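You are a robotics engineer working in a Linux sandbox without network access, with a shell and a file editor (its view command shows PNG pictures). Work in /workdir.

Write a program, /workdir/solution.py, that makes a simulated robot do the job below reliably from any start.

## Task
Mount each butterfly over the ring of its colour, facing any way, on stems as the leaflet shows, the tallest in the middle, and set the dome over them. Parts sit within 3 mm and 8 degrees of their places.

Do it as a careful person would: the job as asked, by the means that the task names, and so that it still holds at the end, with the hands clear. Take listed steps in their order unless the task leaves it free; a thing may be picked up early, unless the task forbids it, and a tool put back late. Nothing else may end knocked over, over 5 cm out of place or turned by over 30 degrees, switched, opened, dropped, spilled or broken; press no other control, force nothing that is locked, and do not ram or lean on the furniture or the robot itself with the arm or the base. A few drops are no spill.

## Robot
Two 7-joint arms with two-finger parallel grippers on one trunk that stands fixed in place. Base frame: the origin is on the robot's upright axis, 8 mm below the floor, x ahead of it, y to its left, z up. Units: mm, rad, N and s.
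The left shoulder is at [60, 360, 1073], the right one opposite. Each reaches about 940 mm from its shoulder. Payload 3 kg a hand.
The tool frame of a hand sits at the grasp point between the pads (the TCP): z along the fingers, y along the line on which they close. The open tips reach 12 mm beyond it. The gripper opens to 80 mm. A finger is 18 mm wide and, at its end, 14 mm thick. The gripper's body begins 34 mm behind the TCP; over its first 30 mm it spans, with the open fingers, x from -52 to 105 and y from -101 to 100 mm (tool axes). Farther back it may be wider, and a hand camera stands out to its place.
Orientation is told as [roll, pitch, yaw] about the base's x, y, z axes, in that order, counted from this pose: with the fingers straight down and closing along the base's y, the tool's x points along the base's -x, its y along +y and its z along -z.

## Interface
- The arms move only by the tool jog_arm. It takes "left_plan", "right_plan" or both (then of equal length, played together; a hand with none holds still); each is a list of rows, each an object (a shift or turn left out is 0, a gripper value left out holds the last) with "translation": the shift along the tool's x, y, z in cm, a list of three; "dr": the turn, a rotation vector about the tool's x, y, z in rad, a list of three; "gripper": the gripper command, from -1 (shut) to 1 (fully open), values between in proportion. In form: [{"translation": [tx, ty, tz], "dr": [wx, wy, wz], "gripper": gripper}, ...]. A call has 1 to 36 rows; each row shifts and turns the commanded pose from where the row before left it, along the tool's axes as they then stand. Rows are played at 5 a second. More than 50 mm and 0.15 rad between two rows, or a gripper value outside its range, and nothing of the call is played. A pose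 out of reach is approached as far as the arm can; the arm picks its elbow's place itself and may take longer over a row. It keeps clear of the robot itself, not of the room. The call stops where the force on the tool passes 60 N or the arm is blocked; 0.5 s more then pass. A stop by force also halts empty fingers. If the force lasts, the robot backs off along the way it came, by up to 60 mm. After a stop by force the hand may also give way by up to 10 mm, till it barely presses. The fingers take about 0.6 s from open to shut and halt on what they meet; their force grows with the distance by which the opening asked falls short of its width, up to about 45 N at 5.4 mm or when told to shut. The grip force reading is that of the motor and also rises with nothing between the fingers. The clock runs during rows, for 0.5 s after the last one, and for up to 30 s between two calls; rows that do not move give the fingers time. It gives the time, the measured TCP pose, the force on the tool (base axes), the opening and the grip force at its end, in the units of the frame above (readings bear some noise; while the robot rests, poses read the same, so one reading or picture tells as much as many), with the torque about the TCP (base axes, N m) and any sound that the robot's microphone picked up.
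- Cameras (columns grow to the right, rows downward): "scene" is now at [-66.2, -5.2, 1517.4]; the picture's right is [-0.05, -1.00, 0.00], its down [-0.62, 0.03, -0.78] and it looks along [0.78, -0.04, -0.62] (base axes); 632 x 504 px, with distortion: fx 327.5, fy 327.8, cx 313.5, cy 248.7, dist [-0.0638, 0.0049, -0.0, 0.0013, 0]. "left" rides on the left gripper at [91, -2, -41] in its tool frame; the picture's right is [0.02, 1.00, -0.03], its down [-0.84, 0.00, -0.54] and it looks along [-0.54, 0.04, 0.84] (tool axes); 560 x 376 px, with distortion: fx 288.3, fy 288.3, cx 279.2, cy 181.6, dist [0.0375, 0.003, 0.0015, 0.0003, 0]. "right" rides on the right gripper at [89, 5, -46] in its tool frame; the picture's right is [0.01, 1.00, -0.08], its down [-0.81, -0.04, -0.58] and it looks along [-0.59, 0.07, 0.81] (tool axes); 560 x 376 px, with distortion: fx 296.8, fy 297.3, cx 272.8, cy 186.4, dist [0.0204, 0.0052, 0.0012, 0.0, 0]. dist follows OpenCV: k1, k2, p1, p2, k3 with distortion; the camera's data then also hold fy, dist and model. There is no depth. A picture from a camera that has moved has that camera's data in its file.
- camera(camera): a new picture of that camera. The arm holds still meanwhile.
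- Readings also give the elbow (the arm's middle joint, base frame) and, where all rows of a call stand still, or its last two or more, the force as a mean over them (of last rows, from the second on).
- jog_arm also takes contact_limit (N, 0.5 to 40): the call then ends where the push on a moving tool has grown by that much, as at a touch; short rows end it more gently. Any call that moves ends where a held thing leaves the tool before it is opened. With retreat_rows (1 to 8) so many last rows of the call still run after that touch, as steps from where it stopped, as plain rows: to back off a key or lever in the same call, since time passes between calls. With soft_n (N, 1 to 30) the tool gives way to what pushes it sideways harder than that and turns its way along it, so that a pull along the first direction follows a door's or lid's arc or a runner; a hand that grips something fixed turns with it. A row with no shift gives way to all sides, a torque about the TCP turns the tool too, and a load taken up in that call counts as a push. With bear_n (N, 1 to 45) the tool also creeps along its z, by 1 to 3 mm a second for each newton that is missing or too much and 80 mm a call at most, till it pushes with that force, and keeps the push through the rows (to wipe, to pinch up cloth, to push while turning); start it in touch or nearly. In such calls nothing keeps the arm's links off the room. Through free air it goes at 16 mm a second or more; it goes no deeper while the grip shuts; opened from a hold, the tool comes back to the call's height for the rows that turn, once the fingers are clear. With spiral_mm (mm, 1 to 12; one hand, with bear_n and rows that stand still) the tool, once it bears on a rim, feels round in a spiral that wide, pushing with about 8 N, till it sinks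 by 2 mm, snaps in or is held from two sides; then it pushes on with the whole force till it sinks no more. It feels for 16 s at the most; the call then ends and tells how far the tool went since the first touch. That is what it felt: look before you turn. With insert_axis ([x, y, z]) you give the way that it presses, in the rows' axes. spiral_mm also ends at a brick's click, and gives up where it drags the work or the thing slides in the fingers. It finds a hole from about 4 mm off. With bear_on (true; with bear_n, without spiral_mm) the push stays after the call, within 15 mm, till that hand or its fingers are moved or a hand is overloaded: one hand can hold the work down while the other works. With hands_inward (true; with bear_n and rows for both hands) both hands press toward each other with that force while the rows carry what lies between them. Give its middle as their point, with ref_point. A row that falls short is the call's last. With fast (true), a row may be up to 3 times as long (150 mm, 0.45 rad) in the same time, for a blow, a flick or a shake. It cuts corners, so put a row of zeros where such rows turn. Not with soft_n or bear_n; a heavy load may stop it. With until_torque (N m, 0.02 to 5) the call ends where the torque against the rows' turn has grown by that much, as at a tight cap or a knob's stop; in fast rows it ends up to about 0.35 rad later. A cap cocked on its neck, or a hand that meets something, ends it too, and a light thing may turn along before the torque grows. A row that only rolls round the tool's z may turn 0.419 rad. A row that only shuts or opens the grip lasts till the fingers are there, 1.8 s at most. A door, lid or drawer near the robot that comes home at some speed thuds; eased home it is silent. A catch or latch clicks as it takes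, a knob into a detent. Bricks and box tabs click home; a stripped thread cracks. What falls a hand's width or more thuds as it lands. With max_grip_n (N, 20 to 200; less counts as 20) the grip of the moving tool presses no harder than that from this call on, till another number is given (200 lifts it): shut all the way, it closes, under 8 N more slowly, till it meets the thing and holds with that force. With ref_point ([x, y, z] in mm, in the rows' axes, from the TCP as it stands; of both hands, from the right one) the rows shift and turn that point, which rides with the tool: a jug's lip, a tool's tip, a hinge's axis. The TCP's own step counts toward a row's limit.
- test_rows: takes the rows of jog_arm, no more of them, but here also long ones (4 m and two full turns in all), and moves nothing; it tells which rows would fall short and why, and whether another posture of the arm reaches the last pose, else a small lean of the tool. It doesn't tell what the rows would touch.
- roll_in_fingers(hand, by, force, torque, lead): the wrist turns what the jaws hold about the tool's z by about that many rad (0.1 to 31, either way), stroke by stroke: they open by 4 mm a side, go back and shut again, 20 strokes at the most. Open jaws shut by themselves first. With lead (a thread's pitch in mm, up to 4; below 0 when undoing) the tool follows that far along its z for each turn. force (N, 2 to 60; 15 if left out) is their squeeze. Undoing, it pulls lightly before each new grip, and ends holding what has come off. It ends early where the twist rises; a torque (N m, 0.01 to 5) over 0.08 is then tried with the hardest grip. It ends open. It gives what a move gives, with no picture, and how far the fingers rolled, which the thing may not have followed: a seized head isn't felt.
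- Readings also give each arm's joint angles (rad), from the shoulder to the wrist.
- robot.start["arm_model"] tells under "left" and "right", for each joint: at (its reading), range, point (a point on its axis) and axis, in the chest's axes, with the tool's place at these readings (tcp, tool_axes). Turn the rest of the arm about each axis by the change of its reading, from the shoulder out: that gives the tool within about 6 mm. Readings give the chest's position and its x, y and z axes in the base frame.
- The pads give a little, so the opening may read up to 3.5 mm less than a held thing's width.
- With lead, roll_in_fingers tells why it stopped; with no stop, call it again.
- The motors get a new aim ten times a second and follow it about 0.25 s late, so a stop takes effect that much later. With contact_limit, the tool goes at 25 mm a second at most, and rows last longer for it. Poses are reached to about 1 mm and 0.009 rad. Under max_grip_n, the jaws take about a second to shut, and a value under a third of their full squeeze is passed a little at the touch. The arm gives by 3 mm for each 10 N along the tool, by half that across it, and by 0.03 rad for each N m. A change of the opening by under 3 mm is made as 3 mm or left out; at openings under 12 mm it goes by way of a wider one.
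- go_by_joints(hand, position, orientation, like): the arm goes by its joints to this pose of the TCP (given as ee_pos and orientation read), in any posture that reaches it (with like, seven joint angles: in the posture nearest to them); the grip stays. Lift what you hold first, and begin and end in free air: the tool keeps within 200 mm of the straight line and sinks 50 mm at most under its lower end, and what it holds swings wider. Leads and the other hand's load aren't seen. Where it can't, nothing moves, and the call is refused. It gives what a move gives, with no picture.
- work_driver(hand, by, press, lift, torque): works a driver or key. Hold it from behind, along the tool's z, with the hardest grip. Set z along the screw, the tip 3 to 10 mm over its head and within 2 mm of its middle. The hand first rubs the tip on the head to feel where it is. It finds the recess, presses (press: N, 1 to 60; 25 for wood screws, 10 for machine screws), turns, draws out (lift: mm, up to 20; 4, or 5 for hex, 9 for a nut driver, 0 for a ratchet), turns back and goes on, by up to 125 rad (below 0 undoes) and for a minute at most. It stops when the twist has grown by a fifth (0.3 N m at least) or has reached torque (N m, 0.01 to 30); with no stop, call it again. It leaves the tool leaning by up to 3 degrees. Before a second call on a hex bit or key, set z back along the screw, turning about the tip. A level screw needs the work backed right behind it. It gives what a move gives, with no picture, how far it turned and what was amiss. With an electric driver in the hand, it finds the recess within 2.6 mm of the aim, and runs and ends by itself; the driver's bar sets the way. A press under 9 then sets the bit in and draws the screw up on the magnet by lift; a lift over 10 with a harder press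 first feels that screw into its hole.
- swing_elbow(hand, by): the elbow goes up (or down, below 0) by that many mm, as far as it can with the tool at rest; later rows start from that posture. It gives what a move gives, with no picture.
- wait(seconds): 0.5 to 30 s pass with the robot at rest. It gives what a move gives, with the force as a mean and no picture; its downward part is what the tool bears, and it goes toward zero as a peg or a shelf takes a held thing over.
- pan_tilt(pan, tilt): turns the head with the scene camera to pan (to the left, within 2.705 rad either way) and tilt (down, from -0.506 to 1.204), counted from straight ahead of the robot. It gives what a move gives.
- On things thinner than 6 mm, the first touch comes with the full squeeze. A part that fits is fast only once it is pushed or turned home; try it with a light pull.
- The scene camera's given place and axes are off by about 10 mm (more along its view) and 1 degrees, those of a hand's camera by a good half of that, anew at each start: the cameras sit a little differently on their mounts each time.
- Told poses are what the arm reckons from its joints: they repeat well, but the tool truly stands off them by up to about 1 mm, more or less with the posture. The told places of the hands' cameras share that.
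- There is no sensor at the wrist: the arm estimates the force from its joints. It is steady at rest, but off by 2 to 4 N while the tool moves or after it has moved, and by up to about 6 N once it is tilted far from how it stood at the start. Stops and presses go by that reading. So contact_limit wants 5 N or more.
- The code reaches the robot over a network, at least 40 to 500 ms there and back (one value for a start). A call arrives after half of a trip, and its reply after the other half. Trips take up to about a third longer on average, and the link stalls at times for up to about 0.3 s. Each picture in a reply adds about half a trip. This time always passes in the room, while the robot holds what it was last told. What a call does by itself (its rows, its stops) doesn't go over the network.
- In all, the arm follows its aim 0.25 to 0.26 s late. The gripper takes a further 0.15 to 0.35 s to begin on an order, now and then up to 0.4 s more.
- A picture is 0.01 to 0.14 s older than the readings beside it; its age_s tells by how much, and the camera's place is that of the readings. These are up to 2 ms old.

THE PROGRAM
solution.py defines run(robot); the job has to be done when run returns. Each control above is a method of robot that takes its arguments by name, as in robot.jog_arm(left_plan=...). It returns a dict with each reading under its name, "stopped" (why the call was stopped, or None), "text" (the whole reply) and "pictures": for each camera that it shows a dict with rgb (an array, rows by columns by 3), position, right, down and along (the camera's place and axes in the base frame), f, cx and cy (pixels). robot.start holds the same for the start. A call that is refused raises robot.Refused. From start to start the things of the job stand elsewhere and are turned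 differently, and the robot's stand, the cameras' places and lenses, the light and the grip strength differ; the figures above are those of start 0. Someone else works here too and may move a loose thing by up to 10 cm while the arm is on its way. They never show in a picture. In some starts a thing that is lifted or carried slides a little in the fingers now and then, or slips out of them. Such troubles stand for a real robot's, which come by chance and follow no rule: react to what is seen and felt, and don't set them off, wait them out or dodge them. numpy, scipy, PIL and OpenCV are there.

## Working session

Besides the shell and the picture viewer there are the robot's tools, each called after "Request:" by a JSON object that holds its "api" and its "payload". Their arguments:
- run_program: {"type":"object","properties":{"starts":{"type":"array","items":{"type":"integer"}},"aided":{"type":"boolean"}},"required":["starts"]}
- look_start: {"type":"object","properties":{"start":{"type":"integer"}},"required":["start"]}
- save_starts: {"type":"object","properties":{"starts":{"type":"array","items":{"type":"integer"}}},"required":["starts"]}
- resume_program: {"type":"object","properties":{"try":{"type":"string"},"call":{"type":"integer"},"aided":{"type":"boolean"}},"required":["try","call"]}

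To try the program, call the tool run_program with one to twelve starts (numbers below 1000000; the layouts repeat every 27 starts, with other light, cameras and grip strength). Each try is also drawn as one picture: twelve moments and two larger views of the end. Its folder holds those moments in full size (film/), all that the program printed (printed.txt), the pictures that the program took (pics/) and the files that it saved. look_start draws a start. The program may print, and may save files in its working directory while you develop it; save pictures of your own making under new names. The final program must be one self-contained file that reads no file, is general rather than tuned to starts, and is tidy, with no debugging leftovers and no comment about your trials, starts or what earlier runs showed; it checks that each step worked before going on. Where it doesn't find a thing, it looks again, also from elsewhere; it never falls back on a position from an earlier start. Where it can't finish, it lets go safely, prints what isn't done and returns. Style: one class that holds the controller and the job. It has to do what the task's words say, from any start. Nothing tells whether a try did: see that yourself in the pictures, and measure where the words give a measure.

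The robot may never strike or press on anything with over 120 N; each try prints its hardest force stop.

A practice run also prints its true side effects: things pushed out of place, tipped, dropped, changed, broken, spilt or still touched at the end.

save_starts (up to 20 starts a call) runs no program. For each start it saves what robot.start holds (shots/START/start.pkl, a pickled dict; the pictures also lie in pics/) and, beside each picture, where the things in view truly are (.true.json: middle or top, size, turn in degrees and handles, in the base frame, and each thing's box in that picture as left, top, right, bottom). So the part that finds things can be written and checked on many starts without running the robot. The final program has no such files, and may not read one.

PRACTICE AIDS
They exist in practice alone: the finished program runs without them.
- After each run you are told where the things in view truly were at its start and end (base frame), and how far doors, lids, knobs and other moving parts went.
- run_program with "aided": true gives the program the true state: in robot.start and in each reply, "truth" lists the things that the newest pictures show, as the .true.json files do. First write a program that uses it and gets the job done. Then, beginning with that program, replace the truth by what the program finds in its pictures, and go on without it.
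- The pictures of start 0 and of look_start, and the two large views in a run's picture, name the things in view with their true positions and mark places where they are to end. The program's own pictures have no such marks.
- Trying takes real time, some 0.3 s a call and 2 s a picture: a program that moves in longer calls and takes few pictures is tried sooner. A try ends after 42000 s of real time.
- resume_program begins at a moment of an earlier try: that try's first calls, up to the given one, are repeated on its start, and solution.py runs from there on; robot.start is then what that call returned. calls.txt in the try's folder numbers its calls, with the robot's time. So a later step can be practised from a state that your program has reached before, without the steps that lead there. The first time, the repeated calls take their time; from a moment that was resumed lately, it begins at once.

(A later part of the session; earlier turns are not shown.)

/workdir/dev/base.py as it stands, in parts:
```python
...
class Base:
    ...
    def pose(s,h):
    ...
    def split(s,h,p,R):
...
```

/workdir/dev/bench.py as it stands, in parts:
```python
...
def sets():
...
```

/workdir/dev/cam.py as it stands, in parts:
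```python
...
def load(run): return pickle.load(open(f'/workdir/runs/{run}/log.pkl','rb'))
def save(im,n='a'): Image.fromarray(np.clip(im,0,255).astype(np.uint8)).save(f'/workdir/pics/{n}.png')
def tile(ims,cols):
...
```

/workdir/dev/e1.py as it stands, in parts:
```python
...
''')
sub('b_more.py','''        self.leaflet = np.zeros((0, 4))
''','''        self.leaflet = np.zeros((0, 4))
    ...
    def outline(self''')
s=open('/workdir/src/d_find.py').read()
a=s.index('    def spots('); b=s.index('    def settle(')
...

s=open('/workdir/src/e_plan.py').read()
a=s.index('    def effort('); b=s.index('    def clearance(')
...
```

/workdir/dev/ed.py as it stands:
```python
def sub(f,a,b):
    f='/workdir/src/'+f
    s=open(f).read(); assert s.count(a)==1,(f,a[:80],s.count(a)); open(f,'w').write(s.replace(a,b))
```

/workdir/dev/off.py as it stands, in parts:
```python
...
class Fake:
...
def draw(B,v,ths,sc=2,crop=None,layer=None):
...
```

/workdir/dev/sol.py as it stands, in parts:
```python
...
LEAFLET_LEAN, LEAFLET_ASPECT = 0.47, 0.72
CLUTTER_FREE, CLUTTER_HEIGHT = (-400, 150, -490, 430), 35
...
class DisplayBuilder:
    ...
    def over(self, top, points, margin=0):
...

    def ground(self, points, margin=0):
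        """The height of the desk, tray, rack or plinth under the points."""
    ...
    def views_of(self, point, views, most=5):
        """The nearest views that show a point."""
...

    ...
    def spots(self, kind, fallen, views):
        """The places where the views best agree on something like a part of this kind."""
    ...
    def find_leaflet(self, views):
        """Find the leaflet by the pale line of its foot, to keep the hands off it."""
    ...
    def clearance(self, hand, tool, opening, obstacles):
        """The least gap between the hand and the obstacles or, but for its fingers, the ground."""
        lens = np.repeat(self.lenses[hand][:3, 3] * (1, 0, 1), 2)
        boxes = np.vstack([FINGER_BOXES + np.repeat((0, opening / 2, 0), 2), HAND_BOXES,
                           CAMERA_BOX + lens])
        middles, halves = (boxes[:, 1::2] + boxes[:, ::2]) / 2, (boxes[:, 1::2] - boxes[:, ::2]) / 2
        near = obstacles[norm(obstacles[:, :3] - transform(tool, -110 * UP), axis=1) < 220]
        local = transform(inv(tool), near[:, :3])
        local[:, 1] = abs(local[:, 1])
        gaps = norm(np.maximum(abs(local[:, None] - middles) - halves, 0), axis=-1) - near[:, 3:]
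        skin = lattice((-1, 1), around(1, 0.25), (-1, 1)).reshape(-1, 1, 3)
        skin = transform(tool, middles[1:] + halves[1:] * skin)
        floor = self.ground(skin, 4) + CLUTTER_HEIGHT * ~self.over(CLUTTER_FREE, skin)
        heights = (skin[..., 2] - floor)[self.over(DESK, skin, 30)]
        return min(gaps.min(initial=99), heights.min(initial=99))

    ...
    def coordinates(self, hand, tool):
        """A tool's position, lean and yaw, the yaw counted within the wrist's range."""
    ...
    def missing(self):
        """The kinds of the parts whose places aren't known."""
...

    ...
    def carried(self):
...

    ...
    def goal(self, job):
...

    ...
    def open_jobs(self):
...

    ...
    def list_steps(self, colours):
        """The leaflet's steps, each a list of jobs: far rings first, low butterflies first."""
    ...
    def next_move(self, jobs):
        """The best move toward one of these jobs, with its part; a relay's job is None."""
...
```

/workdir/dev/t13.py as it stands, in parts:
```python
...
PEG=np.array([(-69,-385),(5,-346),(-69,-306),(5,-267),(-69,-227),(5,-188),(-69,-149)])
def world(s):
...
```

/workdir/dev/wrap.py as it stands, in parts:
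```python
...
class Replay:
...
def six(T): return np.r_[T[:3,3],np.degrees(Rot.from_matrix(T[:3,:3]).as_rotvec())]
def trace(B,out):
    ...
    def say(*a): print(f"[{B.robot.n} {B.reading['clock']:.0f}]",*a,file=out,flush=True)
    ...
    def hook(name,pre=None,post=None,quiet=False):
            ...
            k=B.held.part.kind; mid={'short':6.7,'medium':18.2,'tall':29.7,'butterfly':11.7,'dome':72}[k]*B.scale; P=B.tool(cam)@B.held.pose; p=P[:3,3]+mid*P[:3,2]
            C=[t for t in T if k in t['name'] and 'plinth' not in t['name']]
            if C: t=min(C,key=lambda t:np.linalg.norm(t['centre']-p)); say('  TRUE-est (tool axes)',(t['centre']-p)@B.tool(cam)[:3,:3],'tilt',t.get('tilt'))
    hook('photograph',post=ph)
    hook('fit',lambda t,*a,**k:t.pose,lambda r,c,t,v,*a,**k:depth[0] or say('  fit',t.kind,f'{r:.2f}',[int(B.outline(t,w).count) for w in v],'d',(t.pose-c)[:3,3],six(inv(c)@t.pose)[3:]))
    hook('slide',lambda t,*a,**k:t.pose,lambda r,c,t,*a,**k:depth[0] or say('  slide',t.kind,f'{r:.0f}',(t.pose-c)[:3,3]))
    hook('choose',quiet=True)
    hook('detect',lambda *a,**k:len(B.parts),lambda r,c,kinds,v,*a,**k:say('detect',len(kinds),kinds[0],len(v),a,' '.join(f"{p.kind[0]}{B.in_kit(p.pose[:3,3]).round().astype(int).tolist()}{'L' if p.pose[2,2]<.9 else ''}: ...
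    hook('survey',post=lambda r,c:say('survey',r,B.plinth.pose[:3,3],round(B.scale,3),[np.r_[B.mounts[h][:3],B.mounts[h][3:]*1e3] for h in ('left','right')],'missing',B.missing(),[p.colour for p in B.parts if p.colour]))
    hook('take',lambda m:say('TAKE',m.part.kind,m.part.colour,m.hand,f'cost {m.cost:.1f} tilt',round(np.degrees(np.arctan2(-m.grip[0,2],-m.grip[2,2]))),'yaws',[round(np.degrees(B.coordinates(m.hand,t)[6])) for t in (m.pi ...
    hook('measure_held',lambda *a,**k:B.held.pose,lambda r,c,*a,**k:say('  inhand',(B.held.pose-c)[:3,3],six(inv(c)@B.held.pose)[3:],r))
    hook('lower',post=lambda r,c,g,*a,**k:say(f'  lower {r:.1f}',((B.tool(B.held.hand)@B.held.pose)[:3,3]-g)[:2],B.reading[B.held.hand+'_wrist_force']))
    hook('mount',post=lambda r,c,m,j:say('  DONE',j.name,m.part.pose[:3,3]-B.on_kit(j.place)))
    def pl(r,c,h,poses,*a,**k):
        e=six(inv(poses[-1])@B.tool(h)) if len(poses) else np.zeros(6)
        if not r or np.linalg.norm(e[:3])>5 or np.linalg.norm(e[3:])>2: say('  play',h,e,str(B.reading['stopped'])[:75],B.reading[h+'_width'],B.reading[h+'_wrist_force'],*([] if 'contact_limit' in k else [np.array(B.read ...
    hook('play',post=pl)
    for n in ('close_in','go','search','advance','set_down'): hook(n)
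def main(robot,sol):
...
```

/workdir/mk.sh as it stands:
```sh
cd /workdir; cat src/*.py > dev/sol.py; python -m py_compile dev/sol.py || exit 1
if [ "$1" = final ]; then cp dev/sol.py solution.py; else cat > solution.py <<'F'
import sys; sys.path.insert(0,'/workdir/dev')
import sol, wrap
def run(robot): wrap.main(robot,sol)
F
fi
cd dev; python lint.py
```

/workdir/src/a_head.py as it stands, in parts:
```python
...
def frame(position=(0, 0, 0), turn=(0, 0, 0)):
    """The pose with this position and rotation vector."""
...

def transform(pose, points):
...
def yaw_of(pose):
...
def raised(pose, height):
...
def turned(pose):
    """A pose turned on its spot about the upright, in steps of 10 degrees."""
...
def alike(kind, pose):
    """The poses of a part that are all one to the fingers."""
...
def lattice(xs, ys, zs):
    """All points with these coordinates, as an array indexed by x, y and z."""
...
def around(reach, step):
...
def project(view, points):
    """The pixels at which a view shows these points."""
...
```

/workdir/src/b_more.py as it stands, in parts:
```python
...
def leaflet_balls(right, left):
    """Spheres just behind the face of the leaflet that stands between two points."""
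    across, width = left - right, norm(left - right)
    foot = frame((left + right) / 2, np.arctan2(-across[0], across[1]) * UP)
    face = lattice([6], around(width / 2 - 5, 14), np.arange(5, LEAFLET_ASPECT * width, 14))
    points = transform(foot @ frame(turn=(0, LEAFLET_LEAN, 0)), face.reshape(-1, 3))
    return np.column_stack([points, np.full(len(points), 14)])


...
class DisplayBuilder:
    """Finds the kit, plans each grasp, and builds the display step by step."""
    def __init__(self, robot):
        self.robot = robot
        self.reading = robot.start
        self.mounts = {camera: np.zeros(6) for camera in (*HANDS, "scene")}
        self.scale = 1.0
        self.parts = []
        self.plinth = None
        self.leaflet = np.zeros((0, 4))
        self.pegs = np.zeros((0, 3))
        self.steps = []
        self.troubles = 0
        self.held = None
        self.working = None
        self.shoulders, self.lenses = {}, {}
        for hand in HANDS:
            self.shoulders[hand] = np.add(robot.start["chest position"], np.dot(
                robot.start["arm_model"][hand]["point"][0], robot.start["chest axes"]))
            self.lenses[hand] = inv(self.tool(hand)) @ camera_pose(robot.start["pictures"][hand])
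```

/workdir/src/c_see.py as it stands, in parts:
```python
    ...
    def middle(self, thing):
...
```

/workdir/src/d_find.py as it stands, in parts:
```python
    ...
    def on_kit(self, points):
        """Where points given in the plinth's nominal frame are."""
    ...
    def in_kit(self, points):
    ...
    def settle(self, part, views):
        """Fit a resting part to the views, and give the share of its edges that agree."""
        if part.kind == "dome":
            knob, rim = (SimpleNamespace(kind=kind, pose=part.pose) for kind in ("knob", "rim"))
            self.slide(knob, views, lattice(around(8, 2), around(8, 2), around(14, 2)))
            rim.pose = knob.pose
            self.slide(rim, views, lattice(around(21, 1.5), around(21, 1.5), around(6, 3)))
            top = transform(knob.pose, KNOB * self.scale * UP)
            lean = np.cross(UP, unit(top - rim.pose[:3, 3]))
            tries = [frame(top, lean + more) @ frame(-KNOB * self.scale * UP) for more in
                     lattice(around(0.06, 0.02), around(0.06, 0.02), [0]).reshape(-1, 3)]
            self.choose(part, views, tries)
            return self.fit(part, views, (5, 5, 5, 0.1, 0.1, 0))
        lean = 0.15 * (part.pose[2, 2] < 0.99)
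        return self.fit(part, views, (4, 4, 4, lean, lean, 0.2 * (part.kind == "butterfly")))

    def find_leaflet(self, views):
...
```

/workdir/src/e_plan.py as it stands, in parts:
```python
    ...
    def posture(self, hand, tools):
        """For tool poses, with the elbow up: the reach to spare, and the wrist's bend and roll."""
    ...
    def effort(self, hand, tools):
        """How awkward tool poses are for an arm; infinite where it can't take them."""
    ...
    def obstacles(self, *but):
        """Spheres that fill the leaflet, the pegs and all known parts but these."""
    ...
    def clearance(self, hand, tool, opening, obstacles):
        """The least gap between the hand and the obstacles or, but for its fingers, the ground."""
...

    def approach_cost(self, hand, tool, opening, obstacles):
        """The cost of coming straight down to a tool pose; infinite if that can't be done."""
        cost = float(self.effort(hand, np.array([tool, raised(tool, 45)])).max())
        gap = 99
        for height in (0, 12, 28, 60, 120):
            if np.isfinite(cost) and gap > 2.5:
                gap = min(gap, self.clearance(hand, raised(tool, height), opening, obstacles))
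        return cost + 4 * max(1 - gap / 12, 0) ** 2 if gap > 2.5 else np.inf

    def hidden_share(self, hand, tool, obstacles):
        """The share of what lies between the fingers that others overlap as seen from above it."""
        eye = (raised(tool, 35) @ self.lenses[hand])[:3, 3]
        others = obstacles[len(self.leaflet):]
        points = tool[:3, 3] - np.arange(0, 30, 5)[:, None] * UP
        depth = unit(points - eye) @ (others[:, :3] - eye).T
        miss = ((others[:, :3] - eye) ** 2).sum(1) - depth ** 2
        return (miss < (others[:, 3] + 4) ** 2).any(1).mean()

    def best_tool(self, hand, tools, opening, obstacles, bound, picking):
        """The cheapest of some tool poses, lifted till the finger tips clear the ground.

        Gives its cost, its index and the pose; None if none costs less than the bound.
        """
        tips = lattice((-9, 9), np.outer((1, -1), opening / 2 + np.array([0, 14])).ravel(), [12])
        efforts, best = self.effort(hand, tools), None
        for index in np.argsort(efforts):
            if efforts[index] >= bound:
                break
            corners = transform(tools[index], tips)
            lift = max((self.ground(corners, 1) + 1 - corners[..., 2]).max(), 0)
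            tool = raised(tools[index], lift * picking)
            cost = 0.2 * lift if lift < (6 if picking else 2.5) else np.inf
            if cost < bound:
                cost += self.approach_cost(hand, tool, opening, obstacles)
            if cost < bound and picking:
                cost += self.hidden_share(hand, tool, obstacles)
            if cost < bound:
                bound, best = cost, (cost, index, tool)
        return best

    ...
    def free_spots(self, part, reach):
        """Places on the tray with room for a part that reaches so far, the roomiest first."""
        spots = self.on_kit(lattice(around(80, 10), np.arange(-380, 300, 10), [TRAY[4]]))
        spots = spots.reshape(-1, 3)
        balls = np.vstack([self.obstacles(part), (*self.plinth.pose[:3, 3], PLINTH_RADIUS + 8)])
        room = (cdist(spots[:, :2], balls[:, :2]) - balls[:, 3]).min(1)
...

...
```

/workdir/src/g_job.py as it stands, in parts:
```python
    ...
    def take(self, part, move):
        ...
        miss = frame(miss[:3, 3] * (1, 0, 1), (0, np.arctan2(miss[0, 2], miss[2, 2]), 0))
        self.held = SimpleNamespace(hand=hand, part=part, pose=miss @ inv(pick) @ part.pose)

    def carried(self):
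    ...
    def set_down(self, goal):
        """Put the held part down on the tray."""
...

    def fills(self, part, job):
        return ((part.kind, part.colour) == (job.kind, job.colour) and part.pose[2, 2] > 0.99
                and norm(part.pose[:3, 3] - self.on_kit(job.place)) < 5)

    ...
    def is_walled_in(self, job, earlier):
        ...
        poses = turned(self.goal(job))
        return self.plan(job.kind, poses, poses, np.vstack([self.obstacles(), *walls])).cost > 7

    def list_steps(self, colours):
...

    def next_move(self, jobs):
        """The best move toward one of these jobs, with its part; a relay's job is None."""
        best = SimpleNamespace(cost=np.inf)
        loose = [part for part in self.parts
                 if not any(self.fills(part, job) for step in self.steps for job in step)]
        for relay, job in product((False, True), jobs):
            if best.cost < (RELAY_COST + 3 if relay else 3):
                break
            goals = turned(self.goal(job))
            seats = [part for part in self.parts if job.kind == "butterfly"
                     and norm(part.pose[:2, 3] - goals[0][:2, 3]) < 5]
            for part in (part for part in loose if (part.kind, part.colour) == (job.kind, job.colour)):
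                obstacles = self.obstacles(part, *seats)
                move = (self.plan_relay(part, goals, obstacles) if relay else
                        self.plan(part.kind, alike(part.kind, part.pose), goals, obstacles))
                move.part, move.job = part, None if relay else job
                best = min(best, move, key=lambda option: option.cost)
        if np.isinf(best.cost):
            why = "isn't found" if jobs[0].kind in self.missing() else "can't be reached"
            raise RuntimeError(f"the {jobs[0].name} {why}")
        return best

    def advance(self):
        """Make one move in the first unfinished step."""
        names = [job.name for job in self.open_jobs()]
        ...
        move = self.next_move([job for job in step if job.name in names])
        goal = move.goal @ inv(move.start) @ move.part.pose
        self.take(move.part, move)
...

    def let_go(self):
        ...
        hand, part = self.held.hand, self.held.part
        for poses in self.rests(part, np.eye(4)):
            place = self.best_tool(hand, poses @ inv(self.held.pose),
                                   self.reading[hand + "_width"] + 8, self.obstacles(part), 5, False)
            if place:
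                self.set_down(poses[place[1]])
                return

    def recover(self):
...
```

```bash
cd /workdir/dev && python - <<'E'
from ed import sub
sub('d_find.py','''        lean = 0.15 * (part.pose[2, 2] < 0.99)
        return self.fit(part, views, (4, 4, 4, lean, lean, 0.2 * (part.kind == "butterfly")))
''','''        fallen, winged = part.pose[2, 2] < 0.99, part.kind == "butterfly"
        lean, turn = 0.15 * (fallen and winged), 0.2 * (fallen or winged)
        return self.fit(part, views, (4, 4, 4, lean, lean, turn), frame(self.middle(part)))
''')
E
cat > t25.py <<'E'
from t13 import *
COL=['blue', 'green', 'white', 'purple', 'orange', 'red', 'yellow']
def world2(s,seed=0):
    B=world(s); rng=np.random.default_rng(s+seed); B.pegs=np.c_[PEG,np.full(7,-14.)]; B.plinth.pose=raised(B.plinth.pose,-1.2)
    cols=list(rng.permutation(COL))
    for p in B.parts: p.colour=str(cols.pop()) if p.kind=='butterfly' else None
    for ss,c,a in ((15,(77,-445),-84),(23,(161,-251),186)):
        if s==ss: B.parts.append(SimpleNamespace(kind='short',colour=None,pose=frame(B.on_kit((*c,-27.5)),(yaw_of(B.plinth.pose)+np.radians(a))*UP)@frame(turn=(0,np.pi/2,0))@frame(-6.7*UP)))
    for k in B.missing(): B.parts.append(SimpleNamespace(kind=k,colour=None,pose=frame(B.on_kit((-122,40*len(B.parts)-600,-21)))))
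    return B
if __name__=='__main__':
  for s in eval(sys.argv[1]):
    try: B=world2(s)
    except Exception as e: print(s,'skip',e);continue
    t0=time.time(); o=''; B.steps=B.list_steps(COL); o+=str([j.name.split()[-2] for j in B.steps[0]])
    for _ in range(22):
        names=[j.name for j in B.open_jobs()]
        if not names: break
        step=next(st for st in B.steps if any(j.name in names for j in st))
        try: m=B.next_move([j for j in step if j.name in names])
        except RuntimeError as e: o+=' '+str(e); break
        place=m.goal@inv(m.start)@m.pick; ln=lambda t:round(np.degrees(np.arctan2(t[2,0],-t[2,2])))
        m.part.pose=m.goal@inv(m.start)@m.part.pose; B.working=m.hand
        o+=f" {m.part.kind[0]}{m.hand[0].upper()}{m.cost:.0f}"+(f"/{ln(m.pick)},{ln(place)}" if m.cost>4 else '')+('' if m.job else f">{B.in_kit(m.part.pose[:3,3]).round().astype(int).tolist()}")
    print(s,o,round(time.time()-t0),flush=True)
E
python t25.py "range(1,28,2)" > /tmp/o1 2>&1 & sleep 1; python t25.py "range(2,28,2)" > /tmp/o2 2>&1; wait; cat /tmp/o1 /tmp/o2 | cut -c1-260
```

```text
1 [] mR2 mR3 tL0 mR5/-15,-15>[-10, -130, -10] mL1 sR1 sR6/-10,-10>[-10, -130, -10] sL3 sR10/-25,-25>[70, -140, -10] sL3 bL1 bL5/35,35 the yellow butterfly can't be reached 50
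3 [] mR1 mR0 mR0 tR0 sR2 sR2 sR0 bR2 bR2 bR1 bR2 bR1 bR1 bR1 dL0 6
5 [] mR2 mR0 mR0 tR0 sR0 sR5/0,0>[-20, -140, -10] sL1 sR13/40,40>[-80, 170, -10] sL4 bL2 bR1 bR8/-15,-15>[81, -300, -22] bR2 bR1 bR2 bL3 bR2 dL1 74
7 [] mL0 mL0 mL0 tL0 sL0 sL1 sL2 bL1 bL1 bL1 bL1 bL1 bL1 bL1 dL0 5
9 [] mL0 mR0 mR1 tR0 sL1 sR1 sR5/-5,-5>[70, -140, -10] sL1 bL1 bL2 bR1 bL1 bL1 bL1 bL1 dL0 17
11 [] mR2 mR0 mR0 tL0 sL1 sL1 sR1 bL2 bL1 bR1 bL2 bL1 bL1 bL1 dL0 8
13 [] mR1 mR0 mR0 tR0 sL1 sL2 sR1 bR2 bL2 bL1 bR3 bR1 bR1 bL1 dL0 7
15 [] mL1 mR0 mR0 tR0 sL1 sL2 the short stem of the orange ring can't be reached 29
17 [] mR0 mR0 mR0 tR0 sR1 sR1 sR1 bR1 bR1 bR1 bR1 bR1 bR1 bR1 dL0 7
19 [] mR1 mR0 mR0 tR0 sL1 sL1 sR1 bR1 bR2 bR1 bR1 bR1 bR1 bR1 dL0 8
21 [] mL0 mR0 mR0 tR0 sL1 sL1 sR1 bL1 bL1 bL1 bL1 bL1 bR1 bL1 dL0 6
23 ['yellow'] sR1 mR1 mR0 mR0 tR0 sL1 the short stem of the orange ring can't be reached 16
25 [] mL1 mR0 mR1 tR0 sR0 sR4/30,30 sR6/-10,-10>[70, -150, -10] sL2 bR2 bR1 bL4 bL2 bL1 bR2 bL1 dL0 28
27 ['yellow'] sL2 mL1 mR1 mR1 tR1 sR0 the short stem of the white ring can't be reached 14
2 [] mR1 mR1 tR1 mR5/-5,-5>[-20, -140, -10] mL1 sL3 sR1 sR6/0,0>[-20, -140, -10] sL2 bL1 bR3 bR7/-5,-5>[-30, -239, -22] bL2 bL2 bR2 bR2 bR2 dL0 28
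4 [] mL1 mR1 mR0 tR1 sL1 sL1 sR2 bL1 bL1 bR6/0,0>[-21, -141, -22] bL1 bL1 bL2 bR2 bL1 dL0 9
6 [] mL0 mR1 mR0 tR0 sR2 sR2 sR1 bR2 bL1 bL1 bR2 bL1 bL1 bL1 dL0 6
8 [] mR1 mR0 mR0 tR0 sL1 sL1 sR1 bR2 bL1 bL1 bL1 bL1 bL1 bL1 dL0 8
10 [] mL0 mL0 mL1 tL0 sL1 sL1 sL1 bL1 bL1 bL1 bL1 bL1 bL1 bL1 dL0 6
12 [] mL0 mL0 mL0 tL1 sL0 sL1 sL2 bL1 bL1 bL1 bL1 bL1 bL1 bL1 dL0 5
14 ['yellow'] sR1 mR1 mR0 mR0 tR0 sR0 sR6/0,0>[-20, -140, -10] sL2 bL2 bR2 bR3 bR3 bR1 bR1 bR2 dL1 16
16 [] mR1 mR0 mR0 tR0 sL1 sR1 sR3 bR2 bR3 bR1 bR2 bR1 bR1 bR1 dL0 14
18 [] mL1 mR0 mR0 tR0 sL1 sR1 sR5/0,0>[70, -150, -10] sL1 bL3 bL2 bL1 bR2 bR1 bR2 bR1 dL0 19
20 [] mL0 mL0 mL1 tL0 sL1 sL1 sL1 bL1 bL1 bL1 bL1 bL1 bL1 bL1 dL0 6
22 [] mR0 mR0 mR0 tR0 sR1 sL1 sR1 bR1 bR1 bR1 bR1 bR1 bR1 bR1 dL0 8
24 [] mL0 mR1 mR1 tR1 sL2 sL2 sR1 bL1 bL1 bR6/10,10>[-11, -141, -22] bL1 bL1 bL1 bL1 bL1 dL0 10
26 [] mL0 mL0 mL0 tR1 sL1 sL1 sR1 bL1 bL1 bL1 bL1 bL1 bL1 bL1 dL0 6
```

```bash
cd /workdir/dev && python - <<'E'
from ed import sub
sub('e_plan.py','''        spots = spots.reshape(-1, 3)
''','''        spots = spots[self.over(TRAY, spots, -reach) & ~self.over(RACK, spots, reach + 15)]
''')
E
cat > t26.py <<'E'
from t25 import *
def why(B,p,name):
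    w,plays,hs=GRIPS[p.kind]; ob=B.obstacles(p); st=alike(p.kind,p.pose)
    print(name,p.kind,B.in_kit(p.pose[:3,3]).round(),p.pose[:3,3].round())
    for hand in HANDS:
        R=[]
        for t in range(-150,151,5):
          for h in hs:
            g=frame(B.scale*h*UP,(0,np.radians(t),0))@DOWNWARD@frame(-PAD_POINT*UP); T=st@g; sp,be,ro=B.posture(hand,T)
            for i in range(len(T)):
                if T[i][2,2]<-.3 and sp[i]>-25 and be[i]>.2:
                    ln=round(np.degrees(np.arctan2(T[i][2,0],-T[i][2,2])))
                    gap=min(B.clearance(hand,raised(T[i],z),w+2*plays[-1],ob) for z in (3*(p.pose[2,2]<.5),12,28,60,120)); g2=B.clearance(hand,raised(T[i],3*(p.pose[2,2]<.5)),w+2*plays[-1],ob[len(B.leaflet):])
                    R.append((round(min(sp[i]/3,gap-2.5,(be[i]-.3)*50,(ro[i]+1.8)*20,(3.4-ro[i])*20),1).item(),ln,h,round(np.degrees(B.coordinates(hand,T[i])[6])),round(sp[i]),round(be[i],2).item(),round(ro[i],1).item(),round(gap),round(g2)))
        print('  ',hand,sorted({r[1] for r in R if r[0]>0}),sorted(R)[::-1][:3])
if __name__=='__main__':
  for s in (15,23,27,5):
    B=world2(s); print(s,B.plinth.pose[:3,3].round(),round(np.degrees(yaw_of(B.plinth.pose))))
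    p=max([p for p in B.parts if p.kind=='short'],key=lambda p:p.pose[0,3]+999*(p.pose[2,2]<.5)); why(B,p,s)
  B=world2(1); print(1,B.plinth.pose[:3,3].round(),round(np.degrees(yaw_of(B.plinth.pose)))); p=[p for p in B.parts if p.colour=='yellow'][0]; why(B,p,1); print([B.in_kit(x).round() for x in B.free_spots(p,27)])
E
python t26.py; python - <<'E'
import sys; sys.path.insert(0,'/workdir/dev')
from bench import *
for name,B,V,T in sets():
    B.find_leaflet(V); k=B.in_kit(B.leaflet[:,:3]); f=k[k[:,2]<k[:,2].min()+1]; print(name,f[0].round(),f[-1].round(),end='; ')
E
```

```text
15 [665. 183. 847.] 3
15 short [  76. -439.  -27.] [ 770. -267.  818.]
   left [] []
   right [-10, -5, 0, 5, 15, 20] [(9.8, -5, 14, 99, 80, 0.85, 1.7, 12, 12), (6.7, -5, 11, 99, 80, 0.85, 1.7, 9, 9), (5.2, 0, 14, 99, 81, 0.84, 1.6, 8, 8)]
23 [790.  27. 846.] -10
23 short [ 168. -250.  -27.] [ 909. -238.  819.]
   left [] []
   right [] [(-16.5, 40, 14, 176, 32, 0.22, 2.0, -14, -10), (-16.5, 40, 11, 176, 32, 0.21, 2.0, -14, -10), (-16.5, 35, 14, 176, 43, 0.26, 2.5, -14, -6)]
27 [815.  40. 861.] -11
27 short [ 132. -397.  -21.] [ 868. -367.  840.]
   left [] []
   right [-25, -20, -15, -10, -5, 5, 10, 15, 20, 25, 35] [(9.8, -15, 14, 40, 30, 0.84, 0.9, 13, 13), (9.8, -15, 14, 30, 35, 0.78, 0.7, 12, 12), (8.6, -10, 14, -10, 26, 0.87, -0.2, 13, 13)]
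5 [791.  49. 849.] -12
5 short [ 109. -223.  -10.] [ 852. -191.  839.]
   left [] []
   right [] [(-3.6, 0, 14, 10, -11, 1.35, -0.0, 1, 1), (-3.6, 0, 14, 0, -11, 1.35, -0.2, 2, 2), (-3.6, 0, 14, -10, -11, 1.35, -0.4, 3, 3)]
1 [817. 149. 853.] -10
1 butterfly [   5. -266.  -14.] [ 772. -120.  839.]
   left [] [(-8.3, 25, 15, 83, -25, 1.18, -1.8, -4, -4), (-8.3, -25, 15, -97, -25, 1.18, 1.3, -4, -4), (-8.4, 50, 15, 83, -9, 1.12, -1.5, -6, -6)]
   right [30, 35] [(2.0, 35, 15, -97, 79, 0.82, -1.3, 4, 4), (0.7, 30, 15, -97, 78, 0.8, -1.4, 3, 3), (-0.3, 15, 15, 83, 21, 1.24, 1.0, 2, 2)]
[array([ 60., 170., -22.]), array([-10., 160., -22.]), array([-80., 170., -22.]), array([ 80., 240., -22.])]
11_0 [ 183. -267.  -32.] [148. 128. -32.]; 11_1 [ 139. -196.  -32.] [155. 212. -32.]; 11_3 [ 159. -212.  -32.] [140. 197. -32.]; 11_7 [ 142. -282.  -32.] [170. 149. -32.]; 11_8 [ 135. -227.  -32.] [139. 154. -32.]; 11_11 [ 145. -248.  -32.] [153. 156. -32.]; 11_15 [ 153. -182.  -32.] [161. 194. -32.]; 11_20 [ 163. -270.  -32.] [142. 151. -32.]; 11_22 [ 169. -232.  -32.] [144. 145. -32.]; 11_23 [ 178. -229.  -32.] [178. 177. -32.]; 14_3 [ 159. -210.  -32.] [140. 199. -32.]; 14_7 [ 144. -280.  -32.] [170. 151. -32.]; 14_8 [ 137. -228.  -32.] [137. 152. -32.]; 
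```

```bash
cd /workdir/dev && python - <<'E'
from ed import sub
s=open('/workdir/src/e_plan.py').read()
a=s.index('    def approach_cost('); b=s.index('    def hidden_share('); c=s.index('    def best_tool(')
s=s[:a]+s[b:c]+'''    def approach_cost(self, hand, tool, opening, obstacles, picking):
        """The cost of coming straight down to a tool pose; infinite if that can't be done.

        Also gives the pose, which for picking is lifted till the finger tips clear the ground.
        """
        tips = transform(tool, lattice((-9, 9), np.outer((1, -1), (opening / 2, opening / 2 + 14)),
                                       [12]))
        lift = max((self.ground(tips, 1) + 1 - tips[..., 2]).max(), 0)
        if lift > (6 if picking else 2.5):
            return np.inf, tool
        tool, gap = raised(tool, lift * picking), np.inf
        for height in (0, 12, 28, 60, 120):
            gap = min(gap, self.clearance(hand, raised(tool, height), opening, obstacles))
            if gap < 2.5:
                return np.inf, tool
        cost = self.effort(hand, np.array([tool, raised(tool, 45)])).max()
        cost += 0.2 * lift + 4 * max(1 - gap / 12, 0) ** 2
        return cost + (self.hidden_share(hand, tool, obstacles) if picking else 0), tool

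    def best_tool(self, hand, tools, opening, obstacles, bound, picking):
        """The cost, index and pose of the cheapest tool pose under a bound, or None."""
        efforts, best = self.effort(hand, tools), None
        for index in np.argsort(efforts):
            if efforts[index] >= bound:
                break
            key = (hand, tools[index].tobytes(), opening, obstacles.sum(), picking)
            if key not in self.costs:
                self.costs[key] = self.approach_cost(hand, tools[index], opening, obstacles, picking)
            cost, tool = self.costs[key]
            if cost < bound:
                bound, best = cost, SimpleNamespace(cost=cost, index=index, tool=tool)
        return best

    def plan(self, kind, starts, goals, obstacles, bound):
        """The cheapest move under a bound that takes a part from any start to any goal, or None."""
        width, plays, heights = GRIPS[kind]
        tilts = np.array([frame(turn=(0, tilt, 0)) for tilt in np.radians(around(150, 5))])
        options, best = [], None
        for hand, height in product(HANDS, heights):
            grips = frame(self.scale * height * UP) @ tilts @ DOWNWARD @ frame(-PAD_POINT * UP)
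            picks, places = (self.effort(hand, poses @ grips[:, None]).min(1)
                             for poses in (starts, goals))
            for play, (grip, pick, place) in product(plays, zip(grips, picks, places)):
                cost = (1.5 * plays.index(play) + 0.4 * heights.index(height)
                        + 0.3 * (hand != self.working))
                options.append((cost + pick + place, cost, place, hand, play, grip))
        for least, cost, rest, hand, play, grip in sorted(options, key=lambda option: option[0]):
            if least >= bound:
                break
            opening = self.scale * width + 2 * play
            pick = self.best_tool(hand, starts @ grip, opening, obstacles, bound - cost - rest, True)
            place = pick and self.best_tool(hand, goals @ inv(starts[pick.index]) @ pick.tool,
                                            self.scale * width + plays[0], obstacles,
                                            bound - cost - pick.cost, False)
            if place:
                bound = cost + pick.cost + place.cost
                best = SimpleNamespace(cost=bound, hand=hand, opening=opening, pick=pick.tool,
                                       motion=goals[place.index] @ inv(starts[pick.index]))
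        return best

    def free_spots(self, part, reach):
        """Places on the tray with room for a part that reaches so far, nearest the plinth first."""
        spots = self.on_kit(lattice(around(90, 10), np.arange(-380, 300, 10), [TRAY[4]]))
        spots = spots[~self.over(RACK, spots, reach + 15)]
        balls = np.vstack([self.obstacles(part), (*self.plinth.pose[:3, 3], PLINTH_RADIUS)])
        room = (cdist(spots[:, :2], balls[:, :2]) - balls[:, 3]).min(1)
        free = []
        for index in np.argsort(-room):
            if room[index] > max(reach + 4, 20) and all(norm(spots[index] - spot) > 60
                                                        for spot in free):
                free.append(spots[index])
        return sorted(free, key=lambda spot: norm(spot - self.plinth.pose[:3, 3]))[:8]

    def rests(self, part, attitude):
        """Poses on free spots of the tray in which a part rests at an attitude, turned any way."""
        pose = frame(-attitude[:3, 3]) @ attitude
        balls = self.balls(SimpleNamespace(kind=part.kind, pose=pose))
        middle = balls[:, :3].mean(0) * (1, 1, 0)
        reach = (norm(balls[:, :2] - middle[:2], axis=1) + balls[:, 3]).max()
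        foot = -self.scale * TENON * (part.kind in STEM_LENGTHS)
        pose[:3, 3] = -middle - UP * (foot if pose[2, 2] > 0.9 else min(balls[:, 2] - balls[:, 3]))
        yaws = np.arange(0, 2 * np.pi / (len(alike(part.kind, pose)) if pose[2, 2] > 0.9 else 1), 0.35)
        return [frame(spot, yaw * UP) @ pose for spot in self.free_spots(part, reach) for yaw in yaws]

    def plan_relay(self, part, goals, obstacles, bound):
        """The first half of the cheapest way to a goal by a stop on the tray, at the whole cost."""
        best, starts = None, alike(part.kind, part.pose)
        for attitude in [np.eye(4)] + [part.pose] * int(part.pose[2, 2] < 0.9):
            for rests in (alike(part.kind, rest) for rest in self.rests(part, attitude)):
                onward = self.plan(part.kind, rests, goals, obstacles, bound - RELAY_COST)
                move = onward and self.plan(part.kind, starts, rests, obstacles,
                                            bound - RELAY_COST - onward.cost)
                if move:
                    move.cost += onward.cost + RELAY_COST
                    best, bound = move, move.cost
        return best

'''
open('/workdir/src/e_plan.py','w').write(s)
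s=open('/workdir/src/g_job.py').read()
a=s.index('    def next_move('); b=s.index('    def advance(')
s=s[:a]+'''    def next_move(self, jobs):
        """The best move toward one of these jobs, with its part; a relay's job is None."""
        best, bound, self.costs = None, np.inf, {}
        loose = [part for part in self.parts
                 if not any(self.fills(part, job) for step in self.steps for job in step)]
        for relay, job in product((False, True), jobs):
            if bound < (RELAY_COST + 2 if relay else 3):
                break
            goals = turned(self.goal(job))
            seats = [part for part in self.parts if job.kind == "butterfly"
                     and norm(part.pose[:2, 3] - goals[0][:2, 3]) < 5]
            for part in (part for part in loose if self.suits(part, job)):
                starts, obstacles = alike(part.kind, part.pose), self.obstacles(part, *seats)
                move = (self.plan_relay(part, goals, obstacles, bound) if relay else
                        self.plan(part.kind, starts, goals, obstacles, bound))
                if move:
                    move.part, move.job = part, None if relay else job
                    best, bound = move, move.cost
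        if not best:
            why = "isn't found" if jobs[0].kind in self.missing() else "can't be reached"
            raise RuntimeError(f"the {jobs[0].name} {why}")
        return best

'''+s[b:]
open('/workdir/src/g_job.py','w').write(s)
sub('g_job.py','''    def fills(self, part, job):
        return ((part.kind, part.colour) == (job.kind, job.colour) and part.pose[2, 2] > 0.99
''','''    @staticmethod
    def suits(part, job):
        return (part.kind, part.colour) == (job.kind, job.colour)

    def fills(self, part, job):
        return (self.suits(part, job) and part.pose[2, 2] > 0.99
''')
sub('g_job.py','''        return self.plan(job.kind, poses, poses, np.vstack([self.obstacles(), *walls])).cost > 7
''','''        return not self.plan(job.kind, poses, poses, np.vstack([self.obstacles(), *walls]), 7)
''')
sub('g_job.py','goal = move.goal @ inv(move.start) @ move.part.pose','goal = move.motion @ move.part.pose')
sub('g_job.py','''        for poses in self.rests(part, np.eye(4)):
            place = self.best_tool(hand, poses @ inv(self.held.pose),
                                   self.reading[hand + "_width"] + 8, self.obstacles(part), 5, False)
            if place:
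                self.set_down(poses[place[1]])
                return
''','''        poses = np.array([pose for rest in self.rests(part, np.eye(4))
                          for pose in alike(part.kind, rest)] + [self.held.origin])
        place = self.best_tool(hand, poses @ inv(self.held.pose), self.reading[hand + "_width"] + 8,
                               self.obstacles(part), np.inf, False)
        self.set_down(poses[place.index if place else -1])
''')
sub('g_job.py','''        self.held = SimpleNamespace(hand=hand, part=part, pose=miss @ inv(pick) @ part.pose)
''','''        self.held = SimpleNamespace(hand=hand, part=part, origin=part.pose,
                                    pose=miss @ inv(pick) @ part.pose)
''')
sub('b_more.py','        self.troubles = 0\n','        self.troubles = 0\n        self.costs = {}\n')
E
cat > t25.py <<'E'
from t13 import *
COL=['blue', 'green', 'white', 'purple', 'orange', 'red', 'yellow']
def world2(s,seed=0):
    f=glob.glob(f'/tmp/w*_{s%27}.pkl'); rng=np.random.default_rng(s+seed); cols=list(rng.permutation(COL))
    if f:
        B=DisplayBuilder(Fake([{'read':{}}])); B.mounts,B.scale,B.plinth,B.parts,B.pegs,V=pickle.load(open(f[0],'rb')); B.find_leaflet(V)
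        for p in B.parts:
            if p.pose[2,2]<.5: p.pose=frame((*p.pose[:2,3],B.ground(p.pose[:3,3])+5.75),np.arctan2(p.pose[1,2],p.pose[0,2])*UP)@frame(turn=(0,np.pi/2,0))
    else:
        B=world(s); B.pegs=np.c_[PEG,np.full(7,-14.)]; B.plinth.pose=raised(B.plinth.pose,-1.2); B.leaflet=leaflet_balls(B.on_kit((145,-230,-34.5)),B.on_kit((140,170,-34.5)))
    for p in B.parts: p.colour=str(cols.pop()) if p.kind=='butterfly' else None
    for k in B.missing(): B.parts.append(SimpleNamespace(kind=k,colour=None,pose=frame(B.on_kit((-122,40*len(B.parts)-600,-21)))))
    return B
def sim(B):
    t0=time.time(); o=''; B.steps=B.list_steps(COL); o+=str([j.name.split()[-2] for j in B.steps[0]])
    for _ in range(22):
        names=[j.name for j in B.open_jobs()]
        if not names: break
        step=next(st for st in B.steps if any(j.name in names for j in st))
        try: m=B.next_move([j for j in step if j.name in names])
        except RuntimeError as e: o+=' '+str(e); break
        place=m.motion@m.pick; ln=lambda t:round(np.degrees(np.arctan2(t[2,0],-t[2,2])))
        m.part.pose=m.motion@m.part.pose; B.working=m.hand
        if m.cost>3: o+=f" {m.part.kind[0]}{m.hand[0].upper()}{m.cost:.0f}/{ln(m.pick)},{ln(place)}"+('' if m.job else f">{B.in_kit(m.part.pose[:3,3]).round().astype(int).tolist()}")
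    return o+f' {round(time.time()-t0)}s'
if __name__=='__main__':
  for s in eval(sys.argv[1]):
    for seed in range(int((sys.argv+[1])[2])): print(s,sim(world2(s,seed)),flush=True)
E
python t25.py "range(1,28,2)" > /tmp/o1 2>&1 & sleep 1; python t25.py "range(2,28,2)" > /tmp/o2 2>&1; wait; cat /tmp/o1 /tmp/o2 | cut -c1-260 | grep -v '^[0-9]* \[\] [0-9]*s'
```

```text
1 [] mR5/-15,-15>[-20, -120, -10] sR5/-5,-5>[-90, -90, -10] sR5/-10,-10>[-20, -120, -10] bR7/0,0>[-20, -229, -22] bR3/-35,-35 bL3/-30,-30 12s
23 ['yellow'] the short stem of the orange ring can't be reached 9s
27 ['yellow'] sR6/-10,-10>[-90, -100, -10] bR4/-30,-30 bR8/0,0>[-89, -100, -22] bR5/35,35 5s
2 [] mR5/-5,-5>[-90, -90, -10] sR5/0,0>[-90, -90, -10] bR3/-30,-30 bR6/-5,-5>[-89, -90, -22] 11s
4 [] bR6/0,0>[-90, -101, -22] 7s
14 ['yellow'] sR5/0,0>[-90, -90, -10] 5s
24 [] bR6/0,0>[21, -141, -22] 8s
```

```bash
cd /workdir/dev && cat > t27.py <<'E'
from t26 import *
B=world2(23); p=[p for p in B.parts if p.pose[2,2]<.5][0]; B.parts=[q for q in B.parts if q is p or q.kind not in STEM_LENGTHS]
print(p.pose[:3,3],p.pose[:3,2],B.in_kit(p.pose[:3,3]))
ob=B.obstacles(p)
for t in range(-150,151,5):
    g=frame(B.scale*11*UP,(0,np.radians(t),0))@DOWNWARD@frame(-PAD_POINT*UP)
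    for T in alike('short',p.pose)@g:
        T=raised(T,4); sp,be,ro=B.posture('right',T)
        if T[2,2]<-.5 and sp>-10: print(t,round(np.degrees(np.arctan2(T[2,0],-T[2,2]))),round(sp),be.round(2),ro.round(1),B.posture('right',raised(T,45))[1].round(2),[round(B.clearance('right',raised(T,z),23,ob)) for z in (0,12,28,60,120)],round(B.clearance('right',T,23,ob[len(B.leaflet):])))
V=pickle.load(open('/tmp/w11_23.pkl','rb'))[-1]
lf=B.leaflet[B.leaflet[:,2]<B.leaflet[:,2].min()+30]
ims=[]
for v in B.views_of(p.pose[:3,3],V)[:2]:
    im=draw(B,v,[p],1)
    for q in project(v,lf[:,:3]): cv2.circle(im,tuple(q.astype(int).tolist()),2,(255,0,0),-1)
    ims.append(im)
save(tile(ims,2))
E
python t27.py; python t25.py "[1,27]" 8 > /tmp/o1 2>&1 & sleep 1; python t25.py "[2,5,14,25]" 4 > /tmp/o2 2>&1; wait; cat /tmp/o1 /tmp/o2 | sed 's/ [ms][LR][0-9]*\/[-0-9,]*\(>[^]]*]\)\?//g'| cut -c1-200
```

```text
[ 909.8 -238.7  822. ] [-1.   0.1  0. ] [ 168.1 -250.6  -27.4]
-75 15 -1 0.89 2.8 0.94 [-14, -14, -14, -8, 17] -2
-70 20 12 0.7 2.8 0.75 [-14, -14, -13, -1, 27] -2
-65 25 24 0.55 2.7 0.59 [-14, -12, -5, 10, 37] -2
-60 30 34 0.41 2.6 0.46 [-5, -1, 6, 20, 47] -2
-55 35 40 0.3 2.4 0.34 [-3, 5, 13, 27, 54] -3
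-50 40 35 0.24 2.0 0.25 [-9, 3, 13, 28, 55] -9
-45 45 8 0.31 1.3 0.27 [-16, -4, 12, 28, 55] -16
-40 50 -4 0.0 0.8 0.0 [-22, -10, 6, 29, 56] -22
-35 55 -1 0.0 0.5 0.0 [-28, -16, 0, 30, 57] -28
-30 60 11 0.0 0.5 0.0 [-34, -22, -6, 26, 57] -34
30 -60 11 0.0 3.6 0.0 [-70, -58, -42, -10, 34] -70
35 -55 -1 0.0 3.7 0.0 [-61, -49, -33, -4, 39] -61
40 -50 -4 0.0 -2.3 0.0 [-51, -39, -23, -2, 45] -51
45 -45 8 0.31 -1.8 0.27 [-42, -30, -14, 4, 52] -42
50 -40 35 0.24 -1.1 0.25 [-32, -20, -4, 10, 55] -32
55 -35 40 0.3 -0.7 0.34 [-21, -9, -3, 15, 54] -21
60 -30 34 0.41 -0.5 0.46 [-11, -4, 3, 23, 54] -11
65 -25 24 0.55 -0.4 0.59 [-4, 1, 8, 26, 53] -4
70 -20 12 0.7 -0.4 0.75 [-2, 4, 12, 26, 53] -2
75 -15 -1 0.89 -0.3 0.94 [-2, 4, 11, 26, 53] -2
1 [] bR7/0,0>[-20, -229, -22] bR3/-35,-35 bL3/-30,-30 11s
1 [] bR7/0,0>[-90, -101, -22] bR6/0,0>[-40, -189, -22] bR6/40,40 13s
1 [] bR7/0,0>[-90, -101, -22] bL3/30,30 bR5/0,0>[-90, -101, -22] bR6/40,40 14s
1 [] bL4/35,35 bR7/-5,-5>[-89, -90, -22] bR5/35,35 11s
1 [] bR4/30,30 bR5/40,40 10s
1 [] bR7/-5,-5>[-89, -90, -22] bL3/-30,-30 bR6/0,0>[-20, -229, -22] 13s
1 [] bL4/15,15 bR3/-35,-35 bR3/35,35 bR6/0,0>[-40, -189, -22] 11s
1 [] bL4/15,15 bR6/0,0>[-90, -101, -22] bL3/-30,-30 13s
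27 ['yellow'] bR4/-30,-30 bR8/0,0>[-89, -100, -22] bR5/35,35 6s
27 ['yellow'] bR4/-30,-30 bL4/40,40 4s
27 ['yellow'] bR4/-30,-30 bR6/35,35 4s
27 ['yellow'] bR7/0,0>[-30, -219, -22] bR9/0,0>[-39, -179, -22] bR3/-30,-30 bR5/35,35 10s
27 ['yellow'] bL4/35,35 bR10/-10,-10>[-80, -219, -22] bR4/-30,-30 bR5/35,35 6s
27 ['yellow'] bR8/0,0>[-89, -100, -22] bR11/30,30>[-80, 99, -22] bR4/-35,-35 bR4/35,35 9s
27 ['yellow'] bR4/-30,-30 bR8/0,0>[-89, -100, -22] bL4/40,40 6s
27 ['yellow'] bL4/35,35 bR9/0,0>[-80, -219, -22] bR4/-30,-30 bR5/35,35 6s
2 [] bR3/-30,-30 bR6/-5,-5>[-89, -90, -22] 11s
2 [] bR3/-30,-30 bR6/-5,-5>[-89, -90, -22] bR5/35,35 12s
2 [] bL3/-15,-15 bR6/-5,-5>[-89, -90, -22] bL5/35,35 12s
2 [] bR6/-5,-5>[-89, -90, -22] bR5/35,35 11s
5 [] bR9/0,0>[-89, -90, -22] bL4/15,15 22s
5 [] bR7/0,0>[-90, -101, -22] bR4/30,30 22s
5 [] bL4/-15,-15 bL4/35,35 bL4/35,35 20s
5 [] bL4/-15,-15 bL3/35,35 bR4/30,30 20s
14 ['yellow'] 5s
14 ['yellow'] bR4/-20,-20 5s
14 ['yellow'] bR4/-20,-20 5s
14 ['yellow'] bR4/-20,-20 bR4/30,30 5s
25 [] bL4/35,35 9s
25 [] 9s
25 [] 9s
25 [] bR4/-20,-20 9s
```

View /workdir/pics/a.png

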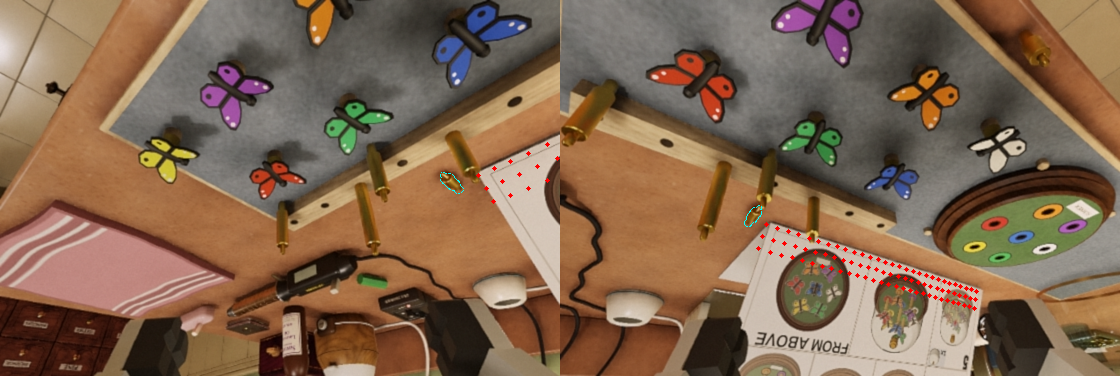

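```bash
cd /workdir/dev && python - <<'E'
from ed import sub
sub('b_more.py','face = lattice([6], around(width / 2 - 5, 14), np.arange(5, LEAFLET_ASPECT * width, 14))','''face = lattice([11], np.linspace(-1, 1, 32) * (width / 2 - 11),
                   np.arange(5, LEAFLET_ASPECT * width, 12))''')
sub('e_plan.py','''        floor = self.ground(skin, 4) + CLUTTER_HEIGHT * ~self.over(CLUTTER_FREE, skin)
''','''        floor = self.ground(skin, 4)
        floor[:, 1:] += CLUTTER_HEIGHT * ~self.over(CLUTTER_FREE, skin[:, 1:])
''')
sub('e_plan.py','''        skin = transform(tool, middles[1:] + halves[1:] * skin)
''','''        skin = middles[1:] + halves[1:] * skin
        skin = transform(tool, np.vstack([skin, skin * (1, -1, 1)]))
''')
s=open('wrap.py').read()
a=s.index("    hook('survey'"); b=s.index("    def pl(")
s=s[:a]+'''    hook('survey',post=lambda r,c:say('survey',[j.name for j in B.steps[0]],B.plinth.pose[:3,3],round(B.scale,3),'missing',B.missing(),''.join(p.colour[0] for p in B.parts if p.colour)))
    ln=lambda t:round(np.degrees(np.arctan2(t[2,0],-t[2,2])))
    hook('take',lambda p,m:say('TAKE',p.kind,p.colour or '',m.hand,'' if m.job else 'RELAY',f'cost {m.cost:.1f}',[(ln(t),round(np.degrees(B.coordinates(m.hand,t)[6]))) for t in (m.pick,m.motion@m.pick)],B.in_kit(p.pose[:3,3])),lambda r,c,p,m:say('  held w',B.reading[m.hand+'_width']))
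    hook('measure_held',lambda *a,**k:B.held.pose,lambda r,c,*a,**k:say('  inhand',(B.held.pose-c)[:3,3],six(inv(c)@B.held.pose)[3:],B.reading[B.held.hand+'_width']))
    hook('lower',post=lambda r,c,g,*a,**k:say(f'  lower {r}',(B.carried()-g)[:3,3],B.reading[B.held.hand+'_wrist_force']))
    hook('mount',post=lambda r,c,g,j:say('  DONE',j.name))
    hook('forget',lambda p:say('  FORGET',p.kind,B.in_kit(p.pose[:3,3])))
    hook('next_move',lambda j:time.time(),lambda r,c,j:time.time()-c>15 and say('planned',round(time.time()-c)))
'''+s[b:]
s=s.replace("('close_in','go','search','advance','set_down')","('close_in','go','recover','advance','set_down')")
open('wrap.py','w').write(s)
E
python t25.py "[23,15,5]"; sh ../mk.sh; cp sol.py sol015.py
```

```text
23 ['yellow'] sR12/-15,-15>[-83, -102, -16] sR4/50,-40 bR4/30,30 bR5/-20,-20 bR4/-25,-25 11s
15 [] sR9/0,0>[-83, -90, -16] sR4/50,-40 13s
5 [] sR5/0,0>[-90, -90, -10] sR8/-5,-5>[-90, -90, -10] sL3/-15,-15 bR9/0,0>[-89, -90, -22] bL4/15,15 23s
1338 lines; long: [618, 639, 776, 799, 830, 831]
```

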